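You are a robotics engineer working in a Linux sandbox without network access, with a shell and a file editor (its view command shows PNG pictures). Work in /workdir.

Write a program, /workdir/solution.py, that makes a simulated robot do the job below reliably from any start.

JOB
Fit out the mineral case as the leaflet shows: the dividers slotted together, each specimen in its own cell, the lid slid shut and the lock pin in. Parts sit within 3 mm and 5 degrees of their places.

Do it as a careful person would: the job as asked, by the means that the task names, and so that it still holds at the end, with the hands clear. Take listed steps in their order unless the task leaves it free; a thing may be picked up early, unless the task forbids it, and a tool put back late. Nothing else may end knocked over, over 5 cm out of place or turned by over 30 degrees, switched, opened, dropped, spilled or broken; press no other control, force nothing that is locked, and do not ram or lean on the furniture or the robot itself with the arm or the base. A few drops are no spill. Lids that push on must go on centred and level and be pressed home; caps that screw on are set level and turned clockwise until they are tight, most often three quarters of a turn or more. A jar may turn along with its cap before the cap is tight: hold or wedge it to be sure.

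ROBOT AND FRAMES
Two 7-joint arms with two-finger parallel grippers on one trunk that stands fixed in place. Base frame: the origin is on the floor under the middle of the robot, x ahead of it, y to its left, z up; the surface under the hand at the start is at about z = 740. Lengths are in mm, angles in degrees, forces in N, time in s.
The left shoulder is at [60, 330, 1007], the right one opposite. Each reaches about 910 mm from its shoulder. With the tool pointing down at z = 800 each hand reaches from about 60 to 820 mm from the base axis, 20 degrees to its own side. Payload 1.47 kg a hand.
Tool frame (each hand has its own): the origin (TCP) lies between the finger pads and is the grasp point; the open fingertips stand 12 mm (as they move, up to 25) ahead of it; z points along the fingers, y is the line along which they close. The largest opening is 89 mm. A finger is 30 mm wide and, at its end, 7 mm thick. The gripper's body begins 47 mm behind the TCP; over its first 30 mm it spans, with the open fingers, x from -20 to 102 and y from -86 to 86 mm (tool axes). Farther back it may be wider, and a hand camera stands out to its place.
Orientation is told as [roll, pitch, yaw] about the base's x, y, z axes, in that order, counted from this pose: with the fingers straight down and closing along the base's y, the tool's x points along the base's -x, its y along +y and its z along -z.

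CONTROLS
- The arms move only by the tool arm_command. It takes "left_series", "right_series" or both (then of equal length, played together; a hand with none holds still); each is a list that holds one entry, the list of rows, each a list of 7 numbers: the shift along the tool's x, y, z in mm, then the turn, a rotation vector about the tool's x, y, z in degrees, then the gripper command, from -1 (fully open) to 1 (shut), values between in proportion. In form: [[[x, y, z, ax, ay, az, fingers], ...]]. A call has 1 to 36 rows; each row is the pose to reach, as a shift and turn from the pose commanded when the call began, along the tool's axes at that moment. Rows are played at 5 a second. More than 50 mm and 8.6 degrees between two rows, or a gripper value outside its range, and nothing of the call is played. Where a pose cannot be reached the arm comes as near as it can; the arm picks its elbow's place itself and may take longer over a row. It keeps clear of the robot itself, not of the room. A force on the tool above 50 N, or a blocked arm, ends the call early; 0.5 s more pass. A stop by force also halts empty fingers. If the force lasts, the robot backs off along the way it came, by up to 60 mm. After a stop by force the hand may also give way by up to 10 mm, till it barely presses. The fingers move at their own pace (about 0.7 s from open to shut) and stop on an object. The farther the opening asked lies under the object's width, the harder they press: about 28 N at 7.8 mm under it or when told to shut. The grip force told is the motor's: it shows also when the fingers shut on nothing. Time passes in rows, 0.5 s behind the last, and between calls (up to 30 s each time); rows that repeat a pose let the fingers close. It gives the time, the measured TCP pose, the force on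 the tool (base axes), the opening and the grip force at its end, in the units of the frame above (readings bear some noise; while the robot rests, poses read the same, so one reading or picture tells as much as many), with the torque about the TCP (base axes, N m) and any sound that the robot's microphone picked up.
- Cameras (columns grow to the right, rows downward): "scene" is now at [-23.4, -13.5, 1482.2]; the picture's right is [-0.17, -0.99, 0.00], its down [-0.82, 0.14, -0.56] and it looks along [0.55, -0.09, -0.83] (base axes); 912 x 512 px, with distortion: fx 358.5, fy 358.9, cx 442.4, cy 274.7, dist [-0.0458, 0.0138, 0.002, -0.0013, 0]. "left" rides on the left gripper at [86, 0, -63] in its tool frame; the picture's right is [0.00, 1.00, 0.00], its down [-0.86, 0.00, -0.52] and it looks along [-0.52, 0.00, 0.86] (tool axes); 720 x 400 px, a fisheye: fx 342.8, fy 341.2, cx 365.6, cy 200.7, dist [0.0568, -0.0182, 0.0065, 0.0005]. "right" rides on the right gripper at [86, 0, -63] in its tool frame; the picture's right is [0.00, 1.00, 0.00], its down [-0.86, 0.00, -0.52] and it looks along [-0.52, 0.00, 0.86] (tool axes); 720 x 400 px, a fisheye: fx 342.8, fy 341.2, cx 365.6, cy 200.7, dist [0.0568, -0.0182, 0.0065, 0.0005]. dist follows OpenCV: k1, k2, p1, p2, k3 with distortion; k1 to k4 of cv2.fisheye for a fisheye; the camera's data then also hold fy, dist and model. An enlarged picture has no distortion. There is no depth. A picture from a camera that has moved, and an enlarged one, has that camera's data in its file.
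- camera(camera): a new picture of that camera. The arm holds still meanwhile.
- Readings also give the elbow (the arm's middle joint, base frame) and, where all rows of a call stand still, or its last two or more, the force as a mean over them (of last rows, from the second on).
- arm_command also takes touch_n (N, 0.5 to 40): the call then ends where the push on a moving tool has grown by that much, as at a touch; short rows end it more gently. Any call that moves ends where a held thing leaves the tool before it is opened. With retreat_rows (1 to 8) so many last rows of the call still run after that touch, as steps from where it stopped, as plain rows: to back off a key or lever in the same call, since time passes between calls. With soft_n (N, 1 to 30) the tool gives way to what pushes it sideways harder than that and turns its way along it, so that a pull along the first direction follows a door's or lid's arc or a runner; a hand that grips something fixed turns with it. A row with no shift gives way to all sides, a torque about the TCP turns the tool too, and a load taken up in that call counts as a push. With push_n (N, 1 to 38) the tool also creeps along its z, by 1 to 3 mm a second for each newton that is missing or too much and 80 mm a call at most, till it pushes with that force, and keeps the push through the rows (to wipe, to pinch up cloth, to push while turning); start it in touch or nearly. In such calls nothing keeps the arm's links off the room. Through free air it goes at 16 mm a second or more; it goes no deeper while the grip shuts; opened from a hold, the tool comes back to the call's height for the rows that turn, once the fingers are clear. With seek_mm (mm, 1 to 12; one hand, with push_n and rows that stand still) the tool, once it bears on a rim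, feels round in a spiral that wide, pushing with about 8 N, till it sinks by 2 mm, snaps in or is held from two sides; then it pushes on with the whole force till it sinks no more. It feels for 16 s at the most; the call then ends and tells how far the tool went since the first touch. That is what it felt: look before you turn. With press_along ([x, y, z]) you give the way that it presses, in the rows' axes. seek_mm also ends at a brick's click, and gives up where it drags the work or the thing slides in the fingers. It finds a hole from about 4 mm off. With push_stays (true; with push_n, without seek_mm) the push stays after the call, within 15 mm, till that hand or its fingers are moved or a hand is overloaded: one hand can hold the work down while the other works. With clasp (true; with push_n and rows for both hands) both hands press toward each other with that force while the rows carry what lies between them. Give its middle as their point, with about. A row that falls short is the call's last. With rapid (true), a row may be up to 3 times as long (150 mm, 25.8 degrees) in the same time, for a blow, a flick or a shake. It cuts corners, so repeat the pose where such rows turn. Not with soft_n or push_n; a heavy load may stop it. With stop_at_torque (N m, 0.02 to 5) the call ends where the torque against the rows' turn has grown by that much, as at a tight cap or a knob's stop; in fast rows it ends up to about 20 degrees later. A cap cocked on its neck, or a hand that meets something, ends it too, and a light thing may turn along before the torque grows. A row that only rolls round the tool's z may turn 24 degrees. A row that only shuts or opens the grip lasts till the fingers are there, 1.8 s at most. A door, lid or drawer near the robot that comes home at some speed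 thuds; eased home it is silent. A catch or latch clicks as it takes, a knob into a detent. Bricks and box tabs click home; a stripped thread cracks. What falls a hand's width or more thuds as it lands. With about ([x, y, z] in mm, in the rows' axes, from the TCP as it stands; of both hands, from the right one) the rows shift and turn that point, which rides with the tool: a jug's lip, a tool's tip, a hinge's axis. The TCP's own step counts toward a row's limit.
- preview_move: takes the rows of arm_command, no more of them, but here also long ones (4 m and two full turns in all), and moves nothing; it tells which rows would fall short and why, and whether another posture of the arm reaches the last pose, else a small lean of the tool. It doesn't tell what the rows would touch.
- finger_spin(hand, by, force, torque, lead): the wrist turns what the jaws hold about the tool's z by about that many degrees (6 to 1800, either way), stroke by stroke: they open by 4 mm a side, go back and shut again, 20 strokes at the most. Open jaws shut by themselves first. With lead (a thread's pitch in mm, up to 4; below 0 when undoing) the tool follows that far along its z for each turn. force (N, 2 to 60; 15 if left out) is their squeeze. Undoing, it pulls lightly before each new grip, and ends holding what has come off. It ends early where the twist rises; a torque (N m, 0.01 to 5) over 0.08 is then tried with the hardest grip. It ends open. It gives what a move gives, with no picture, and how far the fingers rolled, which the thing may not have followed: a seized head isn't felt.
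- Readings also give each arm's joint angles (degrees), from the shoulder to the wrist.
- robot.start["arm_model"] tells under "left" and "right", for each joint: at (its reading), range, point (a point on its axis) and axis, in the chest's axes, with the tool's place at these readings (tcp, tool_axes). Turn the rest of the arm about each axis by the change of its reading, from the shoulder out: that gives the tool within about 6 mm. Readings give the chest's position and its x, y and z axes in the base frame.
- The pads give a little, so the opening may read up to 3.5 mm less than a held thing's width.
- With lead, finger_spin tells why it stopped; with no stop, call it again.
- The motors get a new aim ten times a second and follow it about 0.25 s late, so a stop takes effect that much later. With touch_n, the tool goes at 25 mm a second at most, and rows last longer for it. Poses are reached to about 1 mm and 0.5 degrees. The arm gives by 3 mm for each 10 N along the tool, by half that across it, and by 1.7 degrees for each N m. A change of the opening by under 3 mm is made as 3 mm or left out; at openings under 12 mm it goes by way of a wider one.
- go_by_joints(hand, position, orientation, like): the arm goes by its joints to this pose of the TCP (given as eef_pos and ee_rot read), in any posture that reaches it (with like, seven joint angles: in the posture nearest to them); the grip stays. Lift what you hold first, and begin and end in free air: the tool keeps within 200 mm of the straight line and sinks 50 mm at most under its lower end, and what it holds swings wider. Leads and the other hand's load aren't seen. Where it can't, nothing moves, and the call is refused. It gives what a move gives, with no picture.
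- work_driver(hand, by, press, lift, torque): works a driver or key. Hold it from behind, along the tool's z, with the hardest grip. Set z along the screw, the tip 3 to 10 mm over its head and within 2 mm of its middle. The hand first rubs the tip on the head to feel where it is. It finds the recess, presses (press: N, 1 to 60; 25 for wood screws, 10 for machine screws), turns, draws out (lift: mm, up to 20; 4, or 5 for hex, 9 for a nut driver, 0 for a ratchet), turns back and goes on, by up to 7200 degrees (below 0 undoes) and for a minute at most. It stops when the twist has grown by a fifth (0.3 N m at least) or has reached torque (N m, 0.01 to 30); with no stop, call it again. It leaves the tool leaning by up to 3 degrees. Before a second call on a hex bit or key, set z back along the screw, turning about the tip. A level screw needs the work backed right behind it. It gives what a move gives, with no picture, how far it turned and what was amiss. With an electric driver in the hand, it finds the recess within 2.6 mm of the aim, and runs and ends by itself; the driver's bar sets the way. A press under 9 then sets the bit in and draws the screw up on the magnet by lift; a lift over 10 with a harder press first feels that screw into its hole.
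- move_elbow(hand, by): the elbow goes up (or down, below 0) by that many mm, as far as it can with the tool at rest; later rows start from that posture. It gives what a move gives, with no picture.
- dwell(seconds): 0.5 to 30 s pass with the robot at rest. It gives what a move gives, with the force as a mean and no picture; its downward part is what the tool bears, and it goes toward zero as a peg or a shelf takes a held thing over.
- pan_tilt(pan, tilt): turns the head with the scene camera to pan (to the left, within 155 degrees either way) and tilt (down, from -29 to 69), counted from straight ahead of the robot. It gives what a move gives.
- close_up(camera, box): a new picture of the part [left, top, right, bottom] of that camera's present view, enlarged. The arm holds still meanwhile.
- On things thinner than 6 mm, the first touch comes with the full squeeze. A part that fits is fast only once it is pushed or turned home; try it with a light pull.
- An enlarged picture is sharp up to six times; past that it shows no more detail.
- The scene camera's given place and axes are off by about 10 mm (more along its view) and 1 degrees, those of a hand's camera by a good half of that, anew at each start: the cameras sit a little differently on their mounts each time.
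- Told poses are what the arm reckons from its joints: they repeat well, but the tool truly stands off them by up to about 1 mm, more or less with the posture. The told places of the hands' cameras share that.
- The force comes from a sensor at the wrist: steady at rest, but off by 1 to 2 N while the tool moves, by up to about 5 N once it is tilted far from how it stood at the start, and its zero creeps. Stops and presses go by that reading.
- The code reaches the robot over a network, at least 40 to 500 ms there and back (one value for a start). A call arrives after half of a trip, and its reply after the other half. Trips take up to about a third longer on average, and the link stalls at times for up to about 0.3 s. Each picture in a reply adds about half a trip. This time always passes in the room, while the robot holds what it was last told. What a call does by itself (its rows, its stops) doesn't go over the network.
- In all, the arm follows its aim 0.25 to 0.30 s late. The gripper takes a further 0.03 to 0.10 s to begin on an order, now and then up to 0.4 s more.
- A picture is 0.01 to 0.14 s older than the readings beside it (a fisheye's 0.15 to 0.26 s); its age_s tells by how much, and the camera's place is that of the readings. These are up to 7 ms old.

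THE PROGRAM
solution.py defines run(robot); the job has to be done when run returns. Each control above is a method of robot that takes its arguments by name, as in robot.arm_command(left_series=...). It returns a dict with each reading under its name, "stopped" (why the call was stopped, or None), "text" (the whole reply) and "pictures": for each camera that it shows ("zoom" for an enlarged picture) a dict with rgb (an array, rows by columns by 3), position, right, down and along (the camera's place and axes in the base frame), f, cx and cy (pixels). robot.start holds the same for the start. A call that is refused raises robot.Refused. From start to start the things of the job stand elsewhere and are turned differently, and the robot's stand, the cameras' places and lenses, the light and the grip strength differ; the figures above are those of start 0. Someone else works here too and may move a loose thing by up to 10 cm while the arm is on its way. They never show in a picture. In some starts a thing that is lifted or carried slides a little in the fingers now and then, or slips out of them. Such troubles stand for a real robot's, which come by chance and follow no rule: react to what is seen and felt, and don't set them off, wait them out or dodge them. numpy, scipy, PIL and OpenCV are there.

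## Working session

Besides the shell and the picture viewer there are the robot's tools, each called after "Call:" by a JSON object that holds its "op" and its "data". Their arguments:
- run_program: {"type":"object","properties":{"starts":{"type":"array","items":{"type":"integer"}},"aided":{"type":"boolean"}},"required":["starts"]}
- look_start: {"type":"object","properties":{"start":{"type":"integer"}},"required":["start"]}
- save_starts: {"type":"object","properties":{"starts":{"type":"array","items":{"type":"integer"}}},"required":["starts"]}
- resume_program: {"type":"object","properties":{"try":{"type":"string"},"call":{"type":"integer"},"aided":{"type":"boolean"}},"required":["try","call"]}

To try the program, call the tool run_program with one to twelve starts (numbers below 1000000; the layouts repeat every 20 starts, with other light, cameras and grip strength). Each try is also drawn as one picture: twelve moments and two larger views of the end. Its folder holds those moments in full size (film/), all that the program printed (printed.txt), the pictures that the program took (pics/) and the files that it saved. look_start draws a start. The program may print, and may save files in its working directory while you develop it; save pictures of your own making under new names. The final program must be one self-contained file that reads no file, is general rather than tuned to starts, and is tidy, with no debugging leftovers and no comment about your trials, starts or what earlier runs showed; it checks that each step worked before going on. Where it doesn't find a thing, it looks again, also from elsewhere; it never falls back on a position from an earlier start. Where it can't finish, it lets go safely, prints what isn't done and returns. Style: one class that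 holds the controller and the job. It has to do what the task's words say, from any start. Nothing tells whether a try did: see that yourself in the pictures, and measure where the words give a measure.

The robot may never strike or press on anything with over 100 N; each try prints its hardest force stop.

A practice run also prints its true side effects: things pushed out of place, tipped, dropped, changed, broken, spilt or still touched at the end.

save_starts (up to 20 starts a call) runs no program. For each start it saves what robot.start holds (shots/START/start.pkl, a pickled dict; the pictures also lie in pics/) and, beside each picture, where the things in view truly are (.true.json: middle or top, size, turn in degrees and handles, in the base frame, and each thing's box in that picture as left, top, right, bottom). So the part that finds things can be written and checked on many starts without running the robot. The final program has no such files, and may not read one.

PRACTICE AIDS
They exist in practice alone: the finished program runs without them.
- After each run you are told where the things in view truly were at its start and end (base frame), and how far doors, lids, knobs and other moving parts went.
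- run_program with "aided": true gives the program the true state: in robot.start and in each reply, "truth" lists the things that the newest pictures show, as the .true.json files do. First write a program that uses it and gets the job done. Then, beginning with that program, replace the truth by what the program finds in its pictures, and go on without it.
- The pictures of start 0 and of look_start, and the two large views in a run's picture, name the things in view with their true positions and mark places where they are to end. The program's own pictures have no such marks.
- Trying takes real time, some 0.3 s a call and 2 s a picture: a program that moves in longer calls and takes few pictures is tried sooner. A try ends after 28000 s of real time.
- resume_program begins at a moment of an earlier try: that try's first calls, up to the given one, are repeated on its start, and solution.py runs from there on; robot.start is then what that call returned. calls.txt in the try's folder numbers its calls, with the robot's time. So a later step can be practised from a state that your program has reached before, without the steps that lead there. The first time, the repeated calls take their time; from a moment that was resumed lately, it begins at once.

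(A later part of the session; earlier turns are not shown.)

```bash
cd /workdir && cat src/80_job.py
```

```text
    # ---------------------------------------------------------------- dividers

    def seat_divider(self, number):
        self.bring_case(self.fillable)
        kind, seat = DIVIDER_SEATS[number]
        held = self.recover_divider(kind)
        held = self.take_divider(kind) if held is None else held
        for _ in range(3):
            if self.enter_divider(kind, seat, held):
                self.release("right", 14.0)
                self.seated = number + 1
                return
            held = self.level_divider(kind, held)
        raise RuntimeError("it does not go into its slots")

    def level_divider(self, kind, held):
        """Presses the divider on a wall's top, which sets it level in the fingers and tells its height in them."""
        wall = self.case @ WALL_TOPS[kind]
        level = wall @ self.better_end(kind, wall) @ inv(held)
        self.carry("right", shift(0, 0, 30) @ level)
        self.feel("right", shift(0, 0, -8) @ level, 10.0)
        self.move("right", shift(0, 0, 4) @ self.aim["right"])
        return held @ shift(0, 0, 8.0 - self.feel("right", shift(0, 0, -8) @ level, 10.0))

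    def better_end(self, kind, pose):
        """The turn to that end of a divider at which the right wrist grips it more easily."""
        return min((np.eye(4), rot("z", 180.0)),
                   key=lambda end: abs(self.roll("right", pose @ end @ DIVIDER_GRIP[kind])))

    def take_divider(self, kind):
        """Lifts a divider from the rack and returns its pose in the tool's frame.
        If none stands there, the next try looks for one that has fallen over."""
        def plan(pose):
            return self.choose([self.better_end(kind, pose) @ DIVIDER_GRIP[kind]], [pose], ["right"])

        try:
            hand, grip, pose = self.approach(kind, plan, 18.0, 110.0)
        except RuntimeError:
            if self.rack and kind not in self.slips:
                slot = self.rack[-1][0] @ self.better_end(kind, self.rack[-1][0]) @ DIVIDER_GRIP[kind]
                self.note_slip("right", slot, slot)
            raise
        self.grasp(hand, pose @ grip, (1.0, 6.0), 14.0, 7.0)
        held = inv(self.aim[hand]) @ pose
        self.rack.append((self.loose[kind].pop(0), RAILS))
        self.lift(hand)
        return held

    def enter_divider(self, kind, seat, held):
        """Lowers the divider in the right hand into its slots, and tells whether it is down in them.
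        It has 1 mm of play between the walls, so its ends go in one after the other."""
        hand, half, end = "right", DIVIDER_LENGTH[kind] / 2.0, self.better_end(kind, self.case @ seat)
        held = self.align(hand, seat @ end @ shift(6, 0, 0), held, 58.0,
                          lambda view, pose: self.held_divider(view, pose, half))

        def hover(along, height, dip):
            return (self.case @ seat @ shift(along - half, 0, height) @ rot("y", -dip) @ shift(half, 0, 0)
                    @ end @ inv(held))

        dip = 4.0 if kind == "short" else 1.0
        self.move(hand, hover(2.5, 51.0, dip))
        if not self.move(hand, hover(2.5, 39.0, dip), hover(-0.5, 38.0, dip), hover(-0.5, 27.0, dip),
                         hover(0.0, 26.0, 0.0), stride=1.8, turn=1.5, touch_n=6.0):
            return False
        above = self.feel(hand, hover(0.0, -4.0, 0.0), 6.0, 3.0) - 4.0
        if 2.5 < above < 14.0:
            self.feel(hand, hover(0.0, -8.0, 0.0), 20.0)
            self.move(hand, shift(0, 0, 4) @ self.aim[hand])
            above = self.feel(hand, hover(0.0, -4.0, 0.0), 6.0) - 4.0
        return above < 3.5 and self.gap(hand) > 1.5

    def held_divider(self, view, pose, half):
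        """The end that lies under the camera tells where the divider is."""
        sides = self.outline([((1 - half, -2, 20), (12 - half, -2, 20), 0.5),
                              ((12 - half, 2, 20), (1 - half, 2, 20), 0.5)], 0.0)
        end = [((-half, 1.0, 0), (-half, -1.0, 0), 0.1)]
        for edges, spread in ((sides, (0, 5, 0, 0, 0, 0)), (end, (10, 0, 0, 0, 0, 0))):
            pose = self.track(self.edge_model(edges, [], SHADES["wood on green"]), pose, [view], spread, 5.0).pose
        return pose

    def recover_divider(self, kind):
        """Takes up a divider that has slipped from the fingers and returns its pose in the tool's frame.
        Returns None if there is none, or if one from the rack had better be taken first to make room."""
        slip = self.slips.get(kind)
        if slip is None or self.just_tried(slip):
            return None
        self.sought, racked, fallen = kind, [], []
        for fit in self.strays(self.bar_model(kind), self.views_round(slip), SHADES["brass"], slip.point):
            stands = tilt_of(fit.pose) > 75.0 and abs(fit.pose[2, 3] - TABLE - 17.0) < 2.5
            in_line = abs(fit.pose[:3, 0] @ self.rack[0][0][:3, 1]) < 0.05
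            (racked if stands and in_line and self.beside_case(fit.pose, 10.0) else fallen).append(fit.pose)
        if any(tilt_of(pose) > 86.0 and abs(apply(inv(pose), slip.origin[:3, 3])[2]) < 3.0 for pose in racked):
            del self.slips[kind]
        if not (fallen and kind in self.slips):
            return None
        turn = max((0, 90, 180, 270), key=lambda turn: (fallen[0] @ rot("x", turn))[2, 2])
        width, bar = 4.0 if turn % 180 else DIVIDER_HEIGHT, fallen[0] @ rot("x", turn)
        bank = np.degrees(np.arctan2(bar[2, 1], bar[2, 2]))
        bar = bar @ rot("x", np.clip(bank, -15.0, 15.0) - bank)
        things = self.obstacles() + self.still_racked()
        options = [(self.hindrance(middle @ grip, width + room, things), abs(x) / 30.0 - room / 5.0,
                    middle, grip, width + room)
                   for middle in (bar, bar @ rot("z", 180.0)) for x in np.arange(0.0, DIVIDER_LENGTH[kind] / 2.0, 6.0)
                   for grip in grips(-x, 0, 2, (0,)) if self.usable("right", middle @ grip) for room in (12.0, 6.0)]
        self.require(options, "it has fallen out of reach")
        hindered, _, middle, grip, opening = min(options, key=lambda option: sum(option[:2]) + self.random.random())
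        if hindered and slip.left_for != self.seated and kind in dict(DIVIDER_SEATS[self.seated + 1:]):
            slip.left_for = self.seated
            return None
        slip.tried = True
        self.go("right", middle @ grip @ shift(0, 0, -60), opening)
        self.grasp("right", middle @ grip @ shift(0, 0, 6), (width - 4.0, width + 2.5), opening, 8.5)
        held = inv(self.aim["right"]) @ middle
        self.lift("right")
        self.carry("right", shift(0, 0, 900.0 - self.aim["right"][2, 3]) @ self.aim["right"])
        try:
            self.go_by_joints("left", *BEFORE_HANDOVER)
            self.hand_over(kind, held, width)
        finally:
            self.set_gap("left", 60.0)
            self.move("left", self.aim["left"] @ shift(0, 0, -60), BEFORE_HANDOVER[0], stride=25.0)
            self.go_by_joints("left", *PARKED["left"])
        self.load.origin = self.slips.pop(kind).origin
        return inv(DIVIDER_GRIP[kind])

    def hand_over(self, kind, held, width):
        """The left hand takes the divider by its end and turns its notches the right way,
        and the right hand takes it back by its faces. held is the pose of its middle in the right tool."""
        half = DIVIDER_LENGTH[kind] / 2.0
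        middle = flat(*apply(HANDOVER, (0, 0, half + 2.0)), 90.0)
        self.carry("right", middle @ inv(held))
        start = HANDOVER @ rot("z", 0.0 if width > 4.0 else -90.0)
        self.move("left", start @ shift(0, 0, -60), gap=60.0)
        self.grasp("left", start, (1.0, 6.5), 60.0)
        self.set_gap("right", width + 12.0)
        self.move("right", shift(0, 0, 50) @ self.aim["right"], stride=12.0)
        self.move("right", middle @ DIVIDER_GRIP[kind] @ shift(0, 0, -90), gap=60.0)
        self.require(self.move("left", HANDOVER) and self.gap("left") > 1.5, "it was lost between the hands")
        model = self.bar_model(kind)
        view = self.look("right", apply(middle, model.points), 30.0)
        fit = max((self.track(model, middle @ shift(x, y, 0), [view], (10, 10, 0.5, 0, 0, 5))
                   for x in (0, -4, 4) for y in (0, -4, 4, -8, 8)), key=lambda fit: fit.score)
        self.require(fit.score > 0.5, "it is not seen in the left hand")
        notched = 0.0
        for x in NOTCHES[kind]:
            tone, shown = self.sample(view, self.lattice(fit.pose, (x - 8.0, x, x + 8.0), (-6.0, 6.0), 2.0), view.tone)
            notched += shown.all() * np.diff(norm(tone[:, 1] - tone[:, ::2].mean(1), axis=1))[0]
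        bar = fit.pose @ rot("x", -90.0 if (notched > 0.0) == (kind == "long") else 90.0)
        turned = HANDOVER @ rot("z", np.copysign(90.0, bar[0, 2]))
        self.require(self.move("left", turned) and self.gap("left") > 1.5, "it was lost between the hands")
        goal = turned @ inv(HANDOVER) @ bar @ shift(0, 0, -DIVIDER_HEIGHT / 2.0) @ DIVIDER_GRIP[kind]
        self.move("right", goal @ shift(0, 0, -50), gap=18.0)
        self.grasp("right", goal, (1.0, 6.0), 14.0)

    # ---------------------------------------------------------------- specimens

    def place_specimen(self, name):
        if name in self.filled:
            return
        self.bring_case(self.fillable)

        def direct(pose):
            return self.choose(SQUARE_GRIPS, [pose, self.case @ CELLS[name]], ["right"]) or self.choose(
                SQUARE_GRIPS, [pose, self.case @ CELLS[name]], ["left"])

        def plan(pose):
            return direct(pose) or self.choose(SPECIMEN_GRIPS, [pose])

        for _ in range(4):
            hand, grip, pose = self.approach(name, plan, 46.0, 65.0)
            if tilt_of(grip) < 1.0 and abs(grip[1, 1]) > 0.9 and self.usable(hand, self.case @ CELLS[name] @ grip):
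                break
            self.relay(name, hand, grip, pose)
        else:
            raise RuntimeError("no hand reaches both it and its cell")
        held = self.pick_specimen(hand, grip, pose)
        for _ in range(3):
            held = self.align(hand, CELLS[name], held, 52.0, self.held_specimen)
            goal = self.case @ CELLS[name] @ inv(held)
            self.move(hand, shift(0, 0, 49) @ goal)
            self.feel(hand, shift(0, 0, 25) @ goal, 4.0, 4.0)
            entered = self.feel(hand, shift(0, 0, 15) @ goal, 3.0, 1.5) < 1.5
            if entered and self.feel(hand, shift(0, 0, -1.5) @ goal, 4.0) < 9.0:
                self.release(hand, self.gap(hand) + 5.0, 75.0)
                self.note_filled(name)
                self.refit_case(self.look(hand))
                return
        raise RuntimeError("it does not go into its cell")

    def pick_specimen(self, hand, grip, pose):
        """Lifts a specimen and returns its pose in the tool's frame."""
        self.grasp(hand, pose @ grip, (14.0, 36.0), 46.0)
        self.lift(hand, 15.0)
        view = self.look(hand, apply(self.aim[hand] @ inv(grip), corners((-32, 32), (-32, 32))))
        model, spread = self.models["specimen"], (5, 5, 3, 0, 0, 10)
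        expected = view.tool @ inv(grip) @ shift(0, 2, 0)
        rough = self.find(model, [view], expected, 6.0, np.arange(-12, 13, 3), 0.7, 4, spread)
        fits = [self.track(model, rough.pose @ rot("z", turn), [view], spread, 1.75) for turn in (-4, 4)]
        return inv(view.tool) @ max(rough, *fits, key=lambda fit: fit.score).pose

    def held_specimen(self, view, pose):
        """A specimen can slide in the fingers only along their pads."""
        model = self.models["specimen"]
        fits = [self.track(model, pose @ shift(x, 0, z), [view], (5, 0, 5, 0, 0, 0), 1.5)
                for z in (0, -2, -4, -6, 2) for x in (0, -3, 3)]
        fit = max(fits, key=lambda fit: fit.score - 0.01 * norm(fit.pose[:3, 3] - pose[:3, 3]))
        return self.track(model, fit.pose, [view], (1, 1, 0, 0, 0, 3), 0.7).pose

    def relay(self, name, hand, grip, pose, taken=False, opening=46.0):
        """Moves a specimen to a free spot from which the right hand can take it to its cell.
        If there is none, it moves another one away from such a spot instead."""
        cell = self.case @ CELLS[name]
        upright = [option for option in SQUARE_GRIPS if self.usable("right", cell @ option)] or SQUARE_GRIPS

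        def first_suitable(spots, spare):
            places = (flat(*spot, yaw_of(pose) + turn) for spot in spots
                      for turn in (0, 30, -30, 60, -60, 90, -90, 135, -135, 180))
            return next((place for place in places if self.usable(hand, place @ grip, 10.0)
                         and self.choose(upright, [place], ["right"], spare)), None)

        for room, spare in ((48.0, 40.0), (42.0, 10.0)):
            place = first_suitable(self.free_spots((pose[:3, 3] + cell[:3, 3]) / 2.0, room, taken), spare)
            if place is not None:
                self.grasp(hand, pose @ grip, (14.0, opening - 2.0), opening)
                self.lift(hand)
                self.set_down(hand, place @ grip)
                self.loose[name] = [place]
                return
        others = [other for other in self.specimen_areas() if hand == "left" and other != name
                  and first_suitable([self.loose[other][0][:3, 3]], 30.0) is not None]
        self.require(others, "there is no free spot to pass it on")
        other = min(others, key=lambda other: self.loose[other][0][1, 3])
        self.relay(other, *self.approach(other, lambda it: self.choose(SPECIMEN_GRIPS, [it], ["right"]), 46.0, 65.0))

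    def recover_specimen(self, name):
        """Stands a specimen that has slipped on a free spot, unless it has landed in its own place,
        or upright on the table with room round it."""
        def upright(pose):
            return pose[2, 2] > 0.99 and pose[2, 3] < TABLE + 3.5

        slip = self.slips[name]
        if self.just_tried(slip):
            return
        self.sought, self.loose = name, {**slip.loose, name: []}
        views, things = self.views_round(slip), self.obstacles()
        sunk = [pose for other, cell in CELLS.items()
                if other not in self.filled and (pose := self.sunk(views, cell)) is not None]
        if any(norm(step_of(inv(self.case @ CELLS[name]) @ pose)) < 10.0 for pose in sunk):
            self.note_filled(name)
            return
        poses = sunk or [self.mineral_side(views, fit.pose)
                         for fit in self.strays(self.plate_model(), views, SHADES["white"], slip.point)]
        if not poses:
            return
        pose = min(poses, key=upright)
        if upright(pose):
            pose = self.label_to_front(views, flat(*pose[:2, 3], TABLE, yaw_of(pose)), 6.0)
            self.loose[name] = [pose]
            if not self.hindrance(pose @ SQUARE_GRIPS[0], 46.0, things):
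                return
        crosswise = 3.0 if sunk or upright(pose) else 0.0

        def cost(hand, grip, opening, tip):
            awkward = tilt_of(pose @ grip) / 15.0 + (hand == "left") + 2.0 * (not self.usable(hand, pose @ grip, 80.0))
< truncated lines 265-266 >
....hindrance(pose @ grip, opening, things) + awkward + unsure + self.random.random()

        options = [(hand, grip, opening, tip) for grip, opening, tip in STRAY_GRIPS for hand in SHOULDER
                   if (pose @ grip)[2, 2] < -0.58 and self.usable(hand, pose @ grip)]
        slip.tried = True
        self.require(options, f"the {name} has fallen where no hand can take it")
        hand, grip, opening, tip = min(options, key=lambda option: cost(*option))
        hinge = shift(-23.5, 0, 2) @ rot("y", -tip) @ shift(23.5, 0, -2)
        self.go(hand, pose @ grip @ shift(0, 0, -60), opening)
        self.relay(name, hand, hinge @ grip, pose @ inv(hinge), opening=opening)
        if self.loose.get(name):
            slip.hand, slip.point, slip.tried = hand, self.loose[name][0][:3, 3], False

    def note_filled(self, name):
        self.filled.append(name)
        self.loose.pop(name, None)
        self.slips.pop(name, None)

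    # ---------------------------------------------------------------- lid and pin

    def slide_lid(self):
        if self.loose["lid"] or not self.lid_on:
            self.lid_on = False
            self.enter_lid()
        self.shut_lid(tuple(SHOULDER))

    def shut_lid(self, viewers):
        """Pushes the lid home unless it is. Returns its pose as one of these hands then sees it."""
        for _ in range(4):
            lid, out = self.sight_lid(viewers)
            if out < 1.2:
                return lid
            choice = self.choose(LID_GRIPS, [lid, self.case @ shift(0, 0, LEDGE)])
            self.require(choice, "the lid's handle is out of reach")
            hand, grip = choice
            self.go(hand, lid @ grip @ shift(0, 0, -40), 36.0)
            self.grasp(hand, lid @ grip, (11.0, 19.0), 36.0)
            self.load = None
            self.feel(hand, self.case @ shift(-3.0, 0, LEDGE) @ grip, 12.0, 4.0)
            self.release(hand, 36.0)
        raise RuntimeError("the lid does not shut")

    def enter_lid(self):
        """Takes the lid by its handle, leads its nose into the grooves and slides it along them."""
        hand, _, _ = self.approach("lid", lambda pose: self.choose(LID_GRIPS, [pose]), 36.0, 150.0)
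        self.locate_case(hand)
        self.bring_case(self.closable)
        hand, grip, pose = self.approach(
            "lid", lambda pose: self.choose(LID_GRIPS, [pose, *self.lid_way(self.case)]), 36.0, 150.0)
        self.grasp(hand, pose @ grip, (11.0, 19.0), 36.0)
        self.lift(hand, 25.0 + 3.0 * tilt_of(pose))

        def nose_at(x, y, z, dip, skew):
            return self.case @ flat(x, y, LEDGE + z, skew) @ rot("y", -dip) @ shift(-LID_NOSE, 0, 0) @ grip

        ready = shift(0, 0, 20) @ nose_at(*LID_ENTRY[0])
        if abs(self.roll(hand, ready) - self.roll(hand, self.aim[hand])) > 40.0:
            for end in (self.aim[hand], ready):
                self.carry(hand, flat(420.0, SHOULDER[hand][1], CRUISE, 180.0 - self.roll(hand, end) - yaw_of(grip))
                           @ shift(*-grip[:3, 3]) @ grip)
        self.carry(hand, ready)
        view = self.look(hand)
        grip = inv(self.held_lid(view, view.tool @ inv(grip))) @ view.tool
        free = self.force(hand)
        for point in LID_ENTRY:
            force, tries = (4.0, 1) if point[0] > 60 else (7.0, 3)
            stride = 3.0 if point[0] > 90 else 4.0
            arrived = any(self.feel(hand, nose_at(*point), force, stride) < 3.0 for _ in range(tries))
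            if not arrived or (self.force(hand) - free) @ self.case[:3, 0] > 0.6 * force:
                if self.gap(hand) > 1.5:
                    self.move(hand, self.case @ shift(135.0 - LID_NOSE, 0, LEDGE + 1.0) @ grip, stride=6.0)
                self.lid_on = self.gap(hand) < 1.5 and point[0] < 80
                raise RuntimeError("the lid does not run in its grooves")
        self.load, self.lid_on, self.loose["lid"] = None, True, []
        self.feel(hand, nose_at(LID_NOSE - 2.5, 0.0, 0.6, 0.0, 0.0), 8.0)
        self.release(hand, 36.0)

    def held_lid(self, view, pose):
        handle = shift(HOLE_X, 0.0, 10.0)
        starts = [(0, y, z, roll, 0, 0) for roll in (0, 2, -2, 4, -4, 6, -6) for z in (0, -3, -6) for y in (0, 3, -3)]
        fits = [self.track(self.models["lid"], pose @ handle @ nudge(start) @ inv(handle), [view],
                           (1, 3, 3, 0, 0.1, 0.1), 1.5, handle[:3, 3]) for start in starts]
        return max(fits, key=lambda fit: fit.score - 0.02 * norm(step_of(inv(pose) @ fit.pose))).pose

    def sight_lid(self, hands):
        """Finds the case again, and returns the pose of the lid in its grooves and how far it stands out."""
        lid = self.case @ shift(0, 0, LEDGE)
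        choice = self.choose(grips(HOLE_X - 30.0, 0, 140.0, (180, 90, 270, 0)), [lid], hands)
        self.require(choice, "the lid is out of sight")
        hand, above = choice
        self.go(hand, lid @ above, FULL_GAP)
        view = self.look(hand)
        fit = self.find(self.case_model(), [view], self.case, 15.0, (-2, -1, 0, 1, 2), 1.0, spread=FLAT_ON_TABLE)
        self.require(fit.score > 0.5, "the case is not where it was")
        self.case = flat(*fit.pose[:2, 3], TABLE, yaw_of(fit.pose))
        fit = self.find(self.models["lid in grooves"], [view], fit.pose @ shift(110, 0, LEDGE), (115.0, 3.0), (0,),
                        1.0, 6, (10, 1, 0, 0, 0, 0.5))
        self.require(fit.score > 0.5, "the lid is not seen in its grooves")
        return flat(*fit.pose[:2, 3], TABLE + LEDGE, yaw_of(fit.pose)), apply(inv(self.case), fit.pose[:3, 3])[0]

    def can_lean(self, hand, pin, spare=0.0):
        """Whether the hand can take the leaning grip on the pin, with the lean across its forearm."""
        pose = pin @ LEANING_PIN_GRIP
        return self.usable(hand, pose, spare) and 45.0 + spare < abs(self.roll(hand, pose)) < 135.0 - spare

    def lock_lid(self):
        if not self.pin_in:
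            self.insert_pin()
        above = self.press_pin()
        self.pin_in = above > -5.0
        self.require(abs(above) < 2.5, "the pin is not home")
        self.require(self.sight_lid([self.active])[1] < 3.0, "the lid is not shut")

    def insert_pin(self):
        """The pin lies flat and has to end upright, so it is gripped with the tool leaning by about
        half a right angle, and put in with the tool leaning the other way."""
        self.survey()
        hand = next((hand for hand in SHOULDER if self.can_lean(hand, self.case @ PIN_SEAT)), None)
        self.require(hand, "the lock's hole is out of reach")
        seat = self.shut_lid([hand]) @ shift(0, 0, -LEDGE) @ PIN_SEAT
        pose = self.lay_pin_ready(hand)
        goal = pose @ LEANING_PIN_GRIP
        self.go(hand, shift(0, 0, 60) @ goal, 32.0)
        self.feel(hand, shift(0, 0, 12) @ goal, 5.0, 4.0)
        self.require_clear(hand, self.feel(hand, shift(0, 0, -8) @ goal, 3.0, 2.0) < 16.0)
        self.move(hand, shift(0, 0, 1) @ self.aim[hand])
        self.shut(hand, (10.0, 16.0), 32.0)
        view = self.look(hand, apply(pose, corners((-30, 40), (-30, 30))))
        fit = self.track(self.models["pin"], pose, [view])
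        self.require(fit.score > 0.5, "the pin is not seen in the fingers")
        held = inv(view.tool) @ fit.pose
        self.lift(hand)
        self.carry(hand, shift(0, 0, PIN_SHAFT + 30.0) @ seat @ inv(held))
        self.move(hand, shift(0, 0, PIN_SHAFT + 5.0) @ seat @ inv(held))
        view = self.look(hand, apply(seat, corners((-45, 15), (-30, 30))))
        held = inv(view.tool) @ self.track(self.models["pin"], view.tool @ held, [view], (5, 2, 0, 0, 0, 3), 4.0).pose
        for miss in [0.0] + [radius * 1j ** quarter for radius in (2.0, 2.5 + 2.5j, 4.5) for quarter in range(4)]:
            goal = seat @ shift(0, miss.imag, miss.real) @ inv(held)
            self.move(hand, shift(0, 0, PIN_SHAFT + 4.0) @ goal)
            if self.feel(hand, shift(0, 0, 12) @ goal, 4.0, 2.0) < 6.0:
                break
            self.move(hand, shift(0, 0, 6) @ self.aim[hand])
        else:
            raise RuntimeError("the pin does not find its hole")
        self.require(self.gap(hand) > 1.5, "it was lost on the way")
        self.release(hand, 24.0)
        self.pin_in = True

    def lay_pin_ready(self, hand):
        """Lays the pin where that hand has room to take it with the leaning grip, unless it lies so."""
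        def ready(pose, spare):
            behind = self.lattice(pose, np.arange(-180.0, -35.0, 10.0), np.arange(-70.0, 71.0, 10.0))
            return (self.can_lean(hand, pose, spare) and not self.map_at(self.occupied, behind).any()
                    and not self.hindrance(shift(0, 0, 3) @ pose @ LEANING_PIN_GRIP, 32.0, self.obstacles()))

        def plan(pose):
            return self.choose(PIN_GRIPS, [pose], [hand]) or self.choose(PIN_GRIPS, [pose])

        def opening(grip):
            return 26.0 + 26.0 * abs(grip[0, 1])

        for _ in range(4):
            taker, grip, pose = self.approach("pin", plan, 32.0, 75.0)
            if taker == hand and ready(pose, 0.0):
                return pose
            things = self.obstacles()
            grip = min((option for option in [grip] + CRAMPED_PIN_GRIPS if self.usable(taker, pose @ option)),
                       key=lambda option: self.hindrance(pose @ option, opening(option), things), default=grip)
            places = [flat(x, y, TABLE + 7.0, self.bearing(hand, shift(x, y, 0)) + turn)
                      for x, y, _ in self.free_spots(pose[:3, 3], 50.0) for turn in (-90, 90)]
            suitable = (place for strict in (True, False) for place in places
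                        if (not strict or ready(place, 25.0)) and self.usable(taker, place @ grip, 10.0)
                        and self.choose(PIN_GRIPS, [place], [hand], 25.0))
            place = next(suitable, None)
            self.require(place is not None, "there is no room to take the pin up")
            self.go(taker, pose @ grip @ shift(0, 0, -75), opening(grip))
            self.grasp(taker, pose @ grip, (3.0, opening(grip) - 6.0), opening(grip) + 6.0, 14.0)
            self.lift(taker)
            self.set_down(taker, place @ grip)
            self.loose["pin"] = [place]
        raise RuntimeError("the pin does not stay where it is laid")

    def topple_pin(self, hand, view, pose):
        """If the pin has landed on its head about there, the shut fingers push it over."""
        fit = self.find(self.models["pin on its head"], [view], pose @ shift(0, 0, -7), 35.0, (0,), 1.0,
                        spread=(10, 10, 0, 0, 0, 0))
        strokes = [[fit.pose @ grip @ shift(side, y, 0) for y in (-20, 20)] for side in (0, 10, -10)
                   for grip in grips(0, 0, 34, range(0, 360, 15)) if self.usable(hand, fit.pose @ grip)]
        if fit.score > 0.7 and strokes:
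            things = self.obstacles()
            start, end = min(strokes, key=lambda stroke: sum(self.hindrance(at, 0.0, things) for at in stroke))
            self.go(hand, start @ shift(0, 0, -60), 0.0)
            self.move(hand, start, end, stride=4.0, touch_n=5.0)
            self.move(hand, self.aim[hand] @ shift(0, 0, -60))

    def press_pin(self):
        """Presses where the pin's head belongs with the shut fingers. Returns how far it then stands
        above its place; if there is no pin, that is below zero."""
        top = grips(HOLE_X, 0, LEDGE + HANDLE_TOP + PIN_HEAD + 3.0, (180, 90, 270, 0))
        choice = self.choose(top, [self.case], sorted(SHOULDER, key=lambda hand: hand != self.active))
        self.require(choice, "the pin's head is out of reach")
        hand, goal = choice[0], self.case @ choice[1]
        self.go(hand, shift(0, 0, 30) @ goal, 0.0)
        above = self.feel(hand, shift(0, 0, -7) @ goal, 6.0) - 7.0
        if above > 1.5:
            self.feel(hand, shift(0, 0, -12) @ goal, 30.0)
            self.move(hand, shift(0, 0, 5) @ self.aim[hand])
            above = self.feel(hand, shift(0, 0, -7) @ goal, 6.0) - 7.0
        self.move(hand, shift(0, 0, 50) @ goal)
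        return above

    # ---------------------------------------------------------------- the job

    def note_slip(self, hand, origin, here):
        """Notes where to look for the sought part, which the hand has lost between these two poses."""
        back = (origin - here)[:2, 3]
        point = np.r_[here[:2, 3] + back * min(0.5, 60.0 / (norm(back) + 1.0)), TABLE]
        self.slips[self.sought] = SimpleNamespace(hand=hand, point=point, turn=yaw_of(here) - yaw_of(origin),
                                                  origin=origin, loose=dict(self.loose), tried=False, left_for=None)

    @staticmethod
    def just_tried(slip):
        """After a rescue that has failed, the ordinary search has its turn before the next one."""
        tried, slip.tried = slip.tried, False
        return tried

    def let_go(self):
        """Puts back what the working hand still holds, or notes where it was lost, and draws the hand clear.
        A divider that is put back may fall over, so it counts as lost."""
        hand, load = self.active, self.load
        if hand is None:
            return
        if load and self.grip[hand] == 0.0 and self.gap(hand) > 1.5:
            try:
                self.set_down(hand, load.origin)
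                if self.sought not in DIVIDER_LENGTH:
                    return
            except RuntimeError as trouble:
                print(f"It could not be put back: {trouble}.")
        if load:
            self.note_slip(hand, load.origin, self.aim[hand])
        self.release(hand, self.grip[hand] or self.gap(hand) + 8.0)

    def attempt(self, step, *arguments):
        """Does a step; after trouble it lets go, looks at the table anew and tries again."""
        for number in range(12):
            try:
                if number and step != self.prepare:
                    self.survey()
                    for name in CELLS.keys() & self.slips.keys():
                        self.recover_specimen(name)
                step(*arguments)
                self.bumps.clear()
                return True
            except (RuntimeError, ValueError, LookupError, self.robot.Refused) as trouble:
                print(f"{step.__name__}{arguments}: {trouble}.")
                self.let_go()
        return False

    def run(self):
        steps = [("finding the case", self.prepare)]
        steps += [(f"divider {number + 1}", self.seat_divider, number) for number in range(len(DIVIDER_SEATS))]
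        steps += [(name, self.place_specimen, name) for name in CELLS]
        steps += [("the lid", self.slide_lid), ("the pin", self.lock_lid)]
        while steps and self.attempt(*steps[0][1:]):
            steps.pop(0)
        if not self.attempt(self.park):
            steps.append(("taking the hands clear",))
        print("Not done: " + ", ".join(step[0] for step in steps) if steps else "The case is fitted out and locked.")


def run(robot):
    MineralCaseJob(robot).run()
```

```bash
cd /workdir && cat src/60_table.py; sed -n 262,268p src/80_job.py
```

```text
    # ---------------------------------------------------------------- the map of the table

    def map_table(self):
        """Marks all that is not bare felt, and measures the distances to the cards that stand behind."""
        points = self.lattice(np.eye(4), MAP_X, MAP_Y, TABLE)
        rgb = cv2.GaussianBlur(self.sample(self.look("scene"), points)[0], (0, 0), 0.8) + 10.0
        middle = (abs(points[..., 0] - 540.0) < 110.0) & (abs(points[..., 1]) < 350.0)
        tone = np.log(rgb / np.median(rgb[middle], 0))
        hue = tone - tone.mean(-1, keepdims=True)
        other = ndimage.binary_opening((norm(hue, axis=-1) > 0.13) | (tone.mean(-1) > 0.5), np.ones((2, 2)))
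        patches, _ = ndimage.label(ndimage.binary_opening(~other, np.ones((3, 3))))
        self.occupied = ~np.isin(patches, patches[middle & (patches > 0)])
        if self.loose.get("lid"):
            self.occupied |= self.area(self.loose["lid"][0], 130.0, 94.0)
        pale = ndimage.binary_fill_holes((tone[..., 2] > 0.6) & (points[..., 0] > 560.0) | (points[..., 0] > 990.0))
        self.to_cards = 5.0 * ndimage.distance_transform_edt(~ndimage.binary_opening(pale, np.ones((15, 15))))

    def area(self, pose, half_x, half_y):
        """The map's cells within a rectangle about this pose."""
        local = self.lattice(inv(pose), MAP_X, MAP_Y)
        return (abs(local[..., 0]) < half_x) & (abs(local[..., 1]) < half_y)

    @staticmethod
    def map_at(layer, points):
        rows, columns = (np.clip(np.round((points[..., k] - axis[0]) / 5.0).astype(int), 0, len(axis) - 1)
                         for k, axis in ((1, MAP_Y), (0, MAP_X)))
        return layer[rows, columns]

    def clear_of_cards(self, points, margin):
        """The cards lean back, so a point may lie the farther behind their feet the higher it is."""
        return self.map_at(self.to_cards, points - np.outer(points[:, 2] - TABLE, (CARD_SLOPE, 0, 0))).min() > margin

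    def specimen_areas(self):
        return {name: self.area(poses[0], 33.0, 33.0) for name, poses in self.loose.items() if name in CELLS and poses}

    def free_spots(self, near, room, taken=False):
        """Spots of bare felt with that much room round them; the near and roomy ones come first."""
        blocked = np.any([self.occupied | taken, self.area(self.case, 130.0, 100.0),
                          *self.specimen_areas().values()], 0)
        clearance = 5.0 * ndimage.distance_transform_edt(np.pad(~blocked, 1))[1:-1:3, 1:-1:3]
        points = self.lattice(np.eye(4), MAP_X, MAP_Y, TABLE)[::3, ::3][clearance > room]
        cost = norm(points[:, :2] - near[:2], axis=1) - 4.0 * np.minimum(clearance[clearance > room], room + 25.0)
        return points[np.argsort(cost)]

    # ---------------------------------------------------------------- finding the parts

    def table_views(self):
        self.park()
        return [self.look("scene", corners((x - 190, x + 190), (y - 270, y + 270), TABLE))
                for x in (380, 680) for y in (320, -90, -500)]

    def survey(self):
        """Finds the case and all loose parts with the scene camera."""
        views = self.table_views()
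        fit = self.find(self.case_model(), views, self.case, 130.0, np.arange(-30, 31, 2), 2.0)
        if norm(step_of(inv(self.case) @ fit.pose)) > 4.0:
            self.case = fit.pose
        left = [kind for kind, _ in DIVIDER_SEATS[self.seated:]]
        whole = flat(540.0, -100.0, TABLE, 0.0), (330.0, 680.0)
        self.loose = {name: self.spot(name, views, *whole) for name in {*left, "pin", "lid"}}
        self.map_table()
        self.loose.update(self.spot_specimens([name for name in CELLS if name not in self.filled], views, *whole))

    def beside_case(self, pose, margin):
        x, y, _ = abs(apply(inv(self.case), pose[:3, 3]))
        return x > 122.5 + margin or y > 92.0 + margin

    def spot(self, name, views, frame, span):
        """Places where a part seems to lie, the likeliest first."""
        if name in CELLS:
            return self.spot_specimens([name], views, frame, span).get(name, [])
        model = self.models[name]
        if name == "lid":
            found = self.search(model, views, frame, span, np.arange(0, 360, 2), 2.5, 8, 60.0)
            least = 0.65 if self.lid_on else 0.5
            poses = [it.pose for it in found if self.beside_case(it.pose, 40.0) and it.match > least][:2]
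            if name in self.slips and not self.lid_on:
                slip = self.slips[name]
                fallen = flat(*slip.point, yaw_of(slip.loose[name][0]) + slip.turn)
                poses.append(self.leaning_lid(views, fallen, 220.0).pose)
            return poses
        frame = frame @ shift(0, 0, 7.0)
        if name == "pin":
            turns = np.arange(0, 360, 10)
            found = [it for it in self.search(model, views, frame, span, turns, 1.5, 12, 40.0)
                     if self.beside_case(it.pose, 0.0)]
            if name in self.slips:
                on_lid = self.case @ shift(0, 0, LEDGE + 11.0)
                found += self.search(model, views, on_lid, (110.0, 85.0), turns, 1.5, 3, 40.0)
            return [it.pose for it in sorted(found, key=lambda it: -it.match) if it.match > 0.35][:5]
        found = self.search(model, views, frame, span, np.arange(0, 180, 1.5), 1.5, 8, 20.0)
        return [it.pose for it in found if self.beside_case(it.pose, 10.0) and it.match > 0.45][:4]

    def spot_specimens(self, names, views, frame, span):
        """Finds specimens by their square bases and shares these names out among them by their colours."""
        model = self.models["base"]
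        known = [poses[0] for name, poses in self.loose.items() if name in CELLS and name not in names and poses]
        found = [it for it in self.search(model, views, frame, span, np.arange(0, 90, 6), 1.5, 24, 55.0)
                 if it.match > 0.6 and self.beside_case(it.pose, 15.0) and self.map_at(self.to_cards, it.pose[:3, 3])
                 and all(norm((it.pose - other)[:2, 3]) > 20.0 for other in known)]
        if not (found and names):
            return {}
        poses = [self.track(model, it.pose, views).pose for it in found]
        unlike = np.array([self.unlikeness(self.colour(views, pose), names) for pose in poses])
        cost = np.minimum(unlike, 6.0) + 0.05 * unlike - [[it.match] for it in found]
        return {names[column]: [self.label_to_front(views, poses[row], 1.55)]
                for row, column in zip(*linear_sum_assignment(cost))}

    def colour(self, views, pose):
        """A specimen's colour against that of its own base, which cancels the light's."""
        def values(points):
            samples = [self.sample(view, points) for view in views]
            return np.concatenate([rgb[shown] for rgb, shown in samples] + [np.ones((1, 3))])

        across = np.linspace(-7.0, 7.0, 8)
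        mineral = values(np.vstack([self.lattice(pose, across, across, z) for z in (10, 14, 18)]))
        base = values(np.vstack([self.lattice(pose @ rot("z", turn), np.linspace(-20, 20, 15), [20.0], BASE_TOP)
                                 for turn in (0, 90, 180, 270)]))
        return np.log((np.median(mineral, 0) + 10.0) / (np.percentile(base, 65, axis=0) + 10.0))

    @staticmethod
    def unlikeness(colour, names):
        off = np.array([colour - COLOURS[name] for name in names])
        return np.hypot(norm(off - off.mean(1, keepdims=True), axis=1) / 0.12, off.mean(1) / 0.3)

    def label_to_front(self, views, pose, threshold):
        """Turns a specimen's pose so that the side with the print is its front. If no side
        shows print above the threshold, the label lies behind the mineral."""
        sides, prints = [pose @ rot("z", turn) for turn in (0, 90, 180, 270)], []
        strip = self.lattice(np.eye(4), np.arange(-14.0, 14.1, 0.5), np.arange(-21.0, -16.9, 0.5), BASE_TOP)
        for side in sides:
            contrasts, seen = [], 0.0
            for view in views:
                tone, shown = self.sample(view, apply(side, strip), view.tone.mean(-1))
                shown &= ~self.hidden(strip.reshape(-1, 3), apply(inv(side), self.eye(view)[:3, 3]),
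                                      [(-14, 14, -13, 15, BASE_TOP, 28)]).reshape(shown.shape)
                seen = max(seen, shown.mean())
                if shown.mean() > 0.4:
                    change = 100.0 * abs(tone[:, 2:] - tone[:, :-2]) / tone[:, 1:-1]
                    contrasts.append(np.percentile(change[shown[:, 1:-1]], 65))
            prints.append(max(contrasts, default=threshold - 0.3 * seen))
        return sides[int(np.argmax(prints))]

    @staticmethod
    def printed(name):
        """A name as ink, much as its label bears it."""
        letters = []
        for letter in name.upper():
            glyph = cv2.putText(np.zeros((60, 60), np.uint8), letter, (5, 45), cv2.FONT_HERSHEY_TRIPLEX, 1.5, 255, 2)
            left, _, width, _ = cv2.boundingRect(glyph)
            letters.append(cv2.resize(glyph[:, left - 1:left + width + 1], (LETTER_WIDTHS.get(letter, 30), 60)))
        return np.hstack(letters) / np.float32(255.0)

    @staticmethod
    def word_shape(ink):
        """A word's pattern of ink, whatever its size, as a unit vector."""
        left, top, width, height = cv2.boundingRect((ink > 0.55).astype(np.uint8))
        ink = ink[top:top + max(height, 1), left:left + max(width, 1)]
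        ink = cv2.GaussianBlur(cv2.resize(ink, (128, 16), interpolation=cv2.INTER_AREA), (0, 0), 1.5, sigmaY=1.0)
        ink = (ink - ink.mean(1, keepdims=True)).ravel()
        return ink / (norm(ink) + 1e-6)

    def read_label(self, view, pose):
        """The name on a specimen's label, or None if it cannot be read, and its pose with the label in front."""
        strip = self.lattice(np.eye(4), np.arange(-18.4, 18.4, 0.2), np.arange(-16.6, -21.5, -0.2), BASE_TOP + 0.5)
        best = 0.55, None, self.label_to_front([view], pose, 6.0)
        for side in (pose @ rot("z", turn) for turn in (0, 90, 180, 270)):
            grey = self.sample(view, apply(side, strip))[0].mean(-1) + 1.0
            ink = 1.0 - grey / cv2.morphologyEx(grey, cv2.MORPH_CLOSE, np.ones((1, 25), np.uint8))
            shape = self.word_shape(ink / max(np.percentile(ink, 97), 0.1))
            best = max(best, *((shape @ word, name, side) for name, word in self.words.items()), key=lambda it: it[0])
        return best[1:]

    # ---------------------------------------------------------------- finding a part that has slipped

    def obstacles(self):
        """The case, and the lid and the specimens on the table, each as a pose with boxes."""
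        boxes = {"lid": self.models["lid"].boxes,
                 **dict.fromkeys(CELLS, [(-25, 25, -25, 25, 0, BASE_TOP), (-15, 15, -15, 15, 0, 30)])}
        return [(self.case, self.case_model().boxes + [(-120, 120, -90, 90, 0, FLOOR + 1.0)])] + [
            (poses[0], boxes[name]) for name, poses in self.loose.items() if name in boxes and poses]

    def still_racked(self):
        """The rack's slots that have not been emptied, each as a pose with the box of the longest divider left."""
        slots = [last @ shift(0, y, 0) for last, _ in self.rack[-1:] for y in range(-120, 121, 30)]
        return [(slot, self.models[kind].boxes) for kind, _ in DIVIDER_SEATS[self.seated + 1:][:1] for slot in slots
                if self.map_at(self.occupied, slot[:3, 3])
                and all(norm((slot - pose)[:2, 3]) > 10.0 for pose, _ in self.rack)]

    def covered(self, points, things):
        """Which points lie in or under one of these things."""
        return np.any([self.hidden(apply(inv(at), points), apply(inv(at), (0, 0, 1e6)), boxes, -0.5)
                       for at, boxes in things], 0)

    def hindrance(self, pose, gap, things):
        """How many points of the hand, at this pose and opening, have something in their way down:
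        one of the things, the rack's rails, or what the fingers have met before."""
        things = things + self.rack + self.bumps
        tip, half = self.fingertip(gap), gap / 2.0
        side = np.vstack([corners(np.arange(-15, 16, 5), half + np.array(out), tip - up)
                          for out, up in (((0, 3, 6), 0), ((9, 12), 8), ((0, 12), 25), ((25,), 48), ((45,), 58))])
        points = apply(pose, np.vstack([side, side * (1, -1, 1), corners(np.arange(-20, 106, 25), (-30, 0, 30), -47)]))
        return (self.covered(points, things) | (points[:, 2] < TABLE - 1.0)).sum()

    def views_round(self, slip):
        """Close-ups from four sides of where a part slipped, with the obstacles screened off."""
        views, circle = [], [apply(flat(*slip.point, turn), (160, 0, 0)) for turn in range(0, 360, 30)]
        for turn in (135, 45, -45, -135):
            if (pose := self.viewpoint(slip.hand, slip.point, 190.0, turn, back=50.0)) is not None:
                self.go(slip.hand, pose, FULL_GAP)
                views.append(self.look(slip.hand, circle, 0.0))
                views[-1].screens += self.obstacles()
        return views

    def strays(self, model, views, shade, point):
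        """The fits of a plate that may be the part that slipped near this point, the best first."""
        if len(views) < 2:
            return []
        shades = [shade(view.tone) - np.median(shade(view.tone)) for view in views]
        tints = [np.clip(2.0 * image / np.percentile(image, 99.0), 0.0, 1.0) for image in shades]
        seated = [(self.case @ seat, np.add(self.models[kind].boxes, (0, 0, -3, 3, 0, 0)))
                  for kind, seat in DIVIDER_SEATS[:self.seated]]
        things = self.obstacles() + seated
        supports = things + self.rack + self.still_racked()

        def credible(fit):
            below = apply(shift(0, 0, -6) @ fit.pose, model.points)
            rests = below[:, 2].min() < TABLE or self.covered(below, supports).any()
            return fit.score > (0.55 if rests else 0.75) and self.clear_of_cards(below, 5.0)

        return list(filter(credible, self.polish(model, views, tints, self.roam(model, views, tints, point), things)))

    def sunk(self, views, cell):
        """The pose of a specimen that has dropped to the green floor of this cell, or None."""
        model = self.models["base"]
        fit = self.track(model, self.case @ cell, views, (3, 3, 3, 10, 10, 3), 2.0)
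        ring = apply(fit.pose, model.points[None] * (0.85, 0.85, 0.0) + (0, 0, BASE_TOP))
        rgb = np.vstack([rgb[shown] for rgb, shown in (self.sample(view, ring) for view in views)])
        pale = (rgb[:, 0] > 0.85 * rgb[:, 1]).sum() > 0.8 * len(rgb)
        low = tilt_of(fit.pose) < 5.0 and fit.pose[2, 3] < TABLE + FLOOR + 3.0
        return self.label_to_front(views, fit.pose, 6.0) if pale and low and fit.score > 0.7 and fit.seen > 60 else None

    def leaning_lid(self, views, pose, span):
        """The best fit near this pose of a lid that may have come down on something."""
        whole_case = (self.case, [(-124, 124, -94, 94, 0, RIM - 1.0)])
        views = [SimpleNamespace(**{**vars(view), "screens": view.screens + [whole_case]}) for view in views]
        rests = [shift(0, 0, z) for z in (0.0, 13.0, RIM)] + [
            shift(0, 0, 1.8 * tilt) @ rot("z", way) @ rot("x", tilt) @ rot("z", -way)
            for tilt in (4, 9, 15, 21) for way in range(0, 360, 45)]
        for reach, turns in ((span, np.arange(-40, 41, 2)), (25.0, np.arange(-4, 5, 2))):
            level = flat(*pose[:2, 3], TABLE, yaw_of(pose))
            fit = max((self.find(self.models["lid"], views, level @ rest, reach, turns, 2.5, 2, (10, 10, 10, 5, 5, 5))
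                       for rest in rests), key=lambda fit: fit.score - 50.0 / (fit.seen + 1))
            pose = fit.pose
        return fit

    def mineral_side(self, views, plate):
        """A specimen's pose, with its x uphill, from that of its base. The base's underside shows no edges."""
        plate, changes = plate @ rot("x", 180.0 * (plate[2, 2] < 0.0)), [1.0]
        for view in views:
            eye = apply(inv(plate), self.eye(view)[:3, 3])
            if eye[2] > 0.4 * norm(eye):
                tone, shown = self.sample(view, self.lattice(plate, *[np.arange(-19.0, 20.0)] * 2, 2.0), view.tone)
                change = norm(np.concatenate(np.gradient(np.log(tone), axis=(0, 1)), -1), axis=-1)
                changes.extend(change[ndimage.binary_erosion(shown, iterations=2, border_value=1)])
        plain = np.percentile(changes, 85) < 0.06
        pose = plate @ rot("x", 180.0 * plain) @ shift(0, 0, -4)
        return max((pose @ rot("z", turn) for turn in (0, 90, 180, 270)), key=lambda pose: pose[2, 0])

    # ---------------------------------------------------------------- going to a part

    def candidates(self, name):
        """Where to look for a part: where it was seen, where a new survey sees it, and where
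        the hands' cameras see it from above."""
        yield from list(self.loose.get(name, []))
        self.survey()
        yield from list(self.loose.get(name, []))
        likely = ([self.slips[name].point[:2]] if name in self.slips else []) + [self.case[:2, 3] + (150.0, 0.0)]
        for x, y in likely + [(x, y) for y in (-550, -200, 100, 380) for x in (420, 640)]:
            for hand in SHOULDER if y < 0 else reversed(SHOULDER):
                if (pose := self.viewpoint(hand, (x, y, TABLE), 220.0)) is not None:
                    self.go(hand, pose, FULL_GAP)
                    yield from self.spot(name, [self.look(hand)], flat(x - 30.0, y, TABLE, 0.0), (170.0, 260.0))[:1]
                    break

    def inspect(self, hand, name, pose):
        """A part's exact pose from a close-up, or None if it is not about there. If a specimen's label
        bears another name, the two have been mistaken for each other, and the other's place is returned."""
        model = self.models["base" if name in CELLS else name]
        view = self.look(hand, np.vstack([apply(shift(*offset) @ pose, model.points)
                                          for offset in corners((-15, 15), (-15, 15))]))
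        if name in DIVIDER_LENGTH:
            fit = self.find(model, [view], pose, (25.0, 14.0), np.arange(-3, 3.1, 1), 1.0, spread=FLAT_ON_TABLE)
        elif name == "lid":
            fit = self.find(model, [view], pose, 25.0, np.arange(-4, 4.1, 1), 1.5, spread=FLAT_ON_TABLE)
            if fit.score < 0.8 and name in self.slips:
                fit = max(fit, self.leaning_lid([view], pose, 40.0), key=lambda fit: fit.score)
        else:
            fit = self.find(model, [view], pose, 22.0, np.arange(-20, 21, 4), 1.0,
                            spread=ON_TABLE if name == "pin" else FLAT_ON_TABLE)
        if fit.score < (0.8 if name == "long" else 0.7):
            if name == "pin" and name in self.slips:
                self.topple_pin(hand, view, pose)
            return None
        read, pose = self.read_label(view, fit.pose) if name in CELLS else (None, fit.pose)
        if read in (None, name):
            return pose
        self.loose[name], self.loose[read] = self.loose.get(read, []), [pose]
        return next((other for other in self.loose[name] if norm((other - pose)[:2, 3]) > 20.0), None)

    def approach(self, name, plan, opening, distance):
        """Brings a hand over a part. plan names the hand and the grip for a pose of the part."""
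        self.sought = name
        for pose in self.candidates(name):
            for _ in range(4):
                if (choice := plan(pose)) is None:
                    break
                hand, grip = choice
                self.go(hand, self.stand_off(hand, pose @ grip, distance), opening)
                expected, pose = pose, self.inspect(hand, name, pose)
                if pose is None:
                    break
                if norm(step_of(inv(expected) @ pose)) < 15.0:
                    others = [other for other in self.loose.get(name, []) if norm((other - pose)[:2, 3]) > 20.0]
                    self.loose[name] = [pose] + others
                    if name in CELLS:
                        self.slips.pop(name, None)
                    return hand, grip, pose
        raise RuntimeError("it is nowhere to be seen within reach")


        def cost(hand, grip, opening, tip):
            awkward = tilt_of(pose @ grip) / 15.0 + (hand == "left") + 2.0 * (not self.usable(hand, pose @ grip, 80.0))
            unsure = tilt_of(grip) / 30.0 + crosswise * abs(grip[0, 1]) + (tip / 20.0) ** 2 - opening / 8.0
            return self.hindrance(pose @ grip, opening, things) + awkward + unsure + self.random.random()

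        options = [(hand, grip, opening, tip) for grip, opening, tip in STRAY_GRIPS for hand in SHOULDER
```

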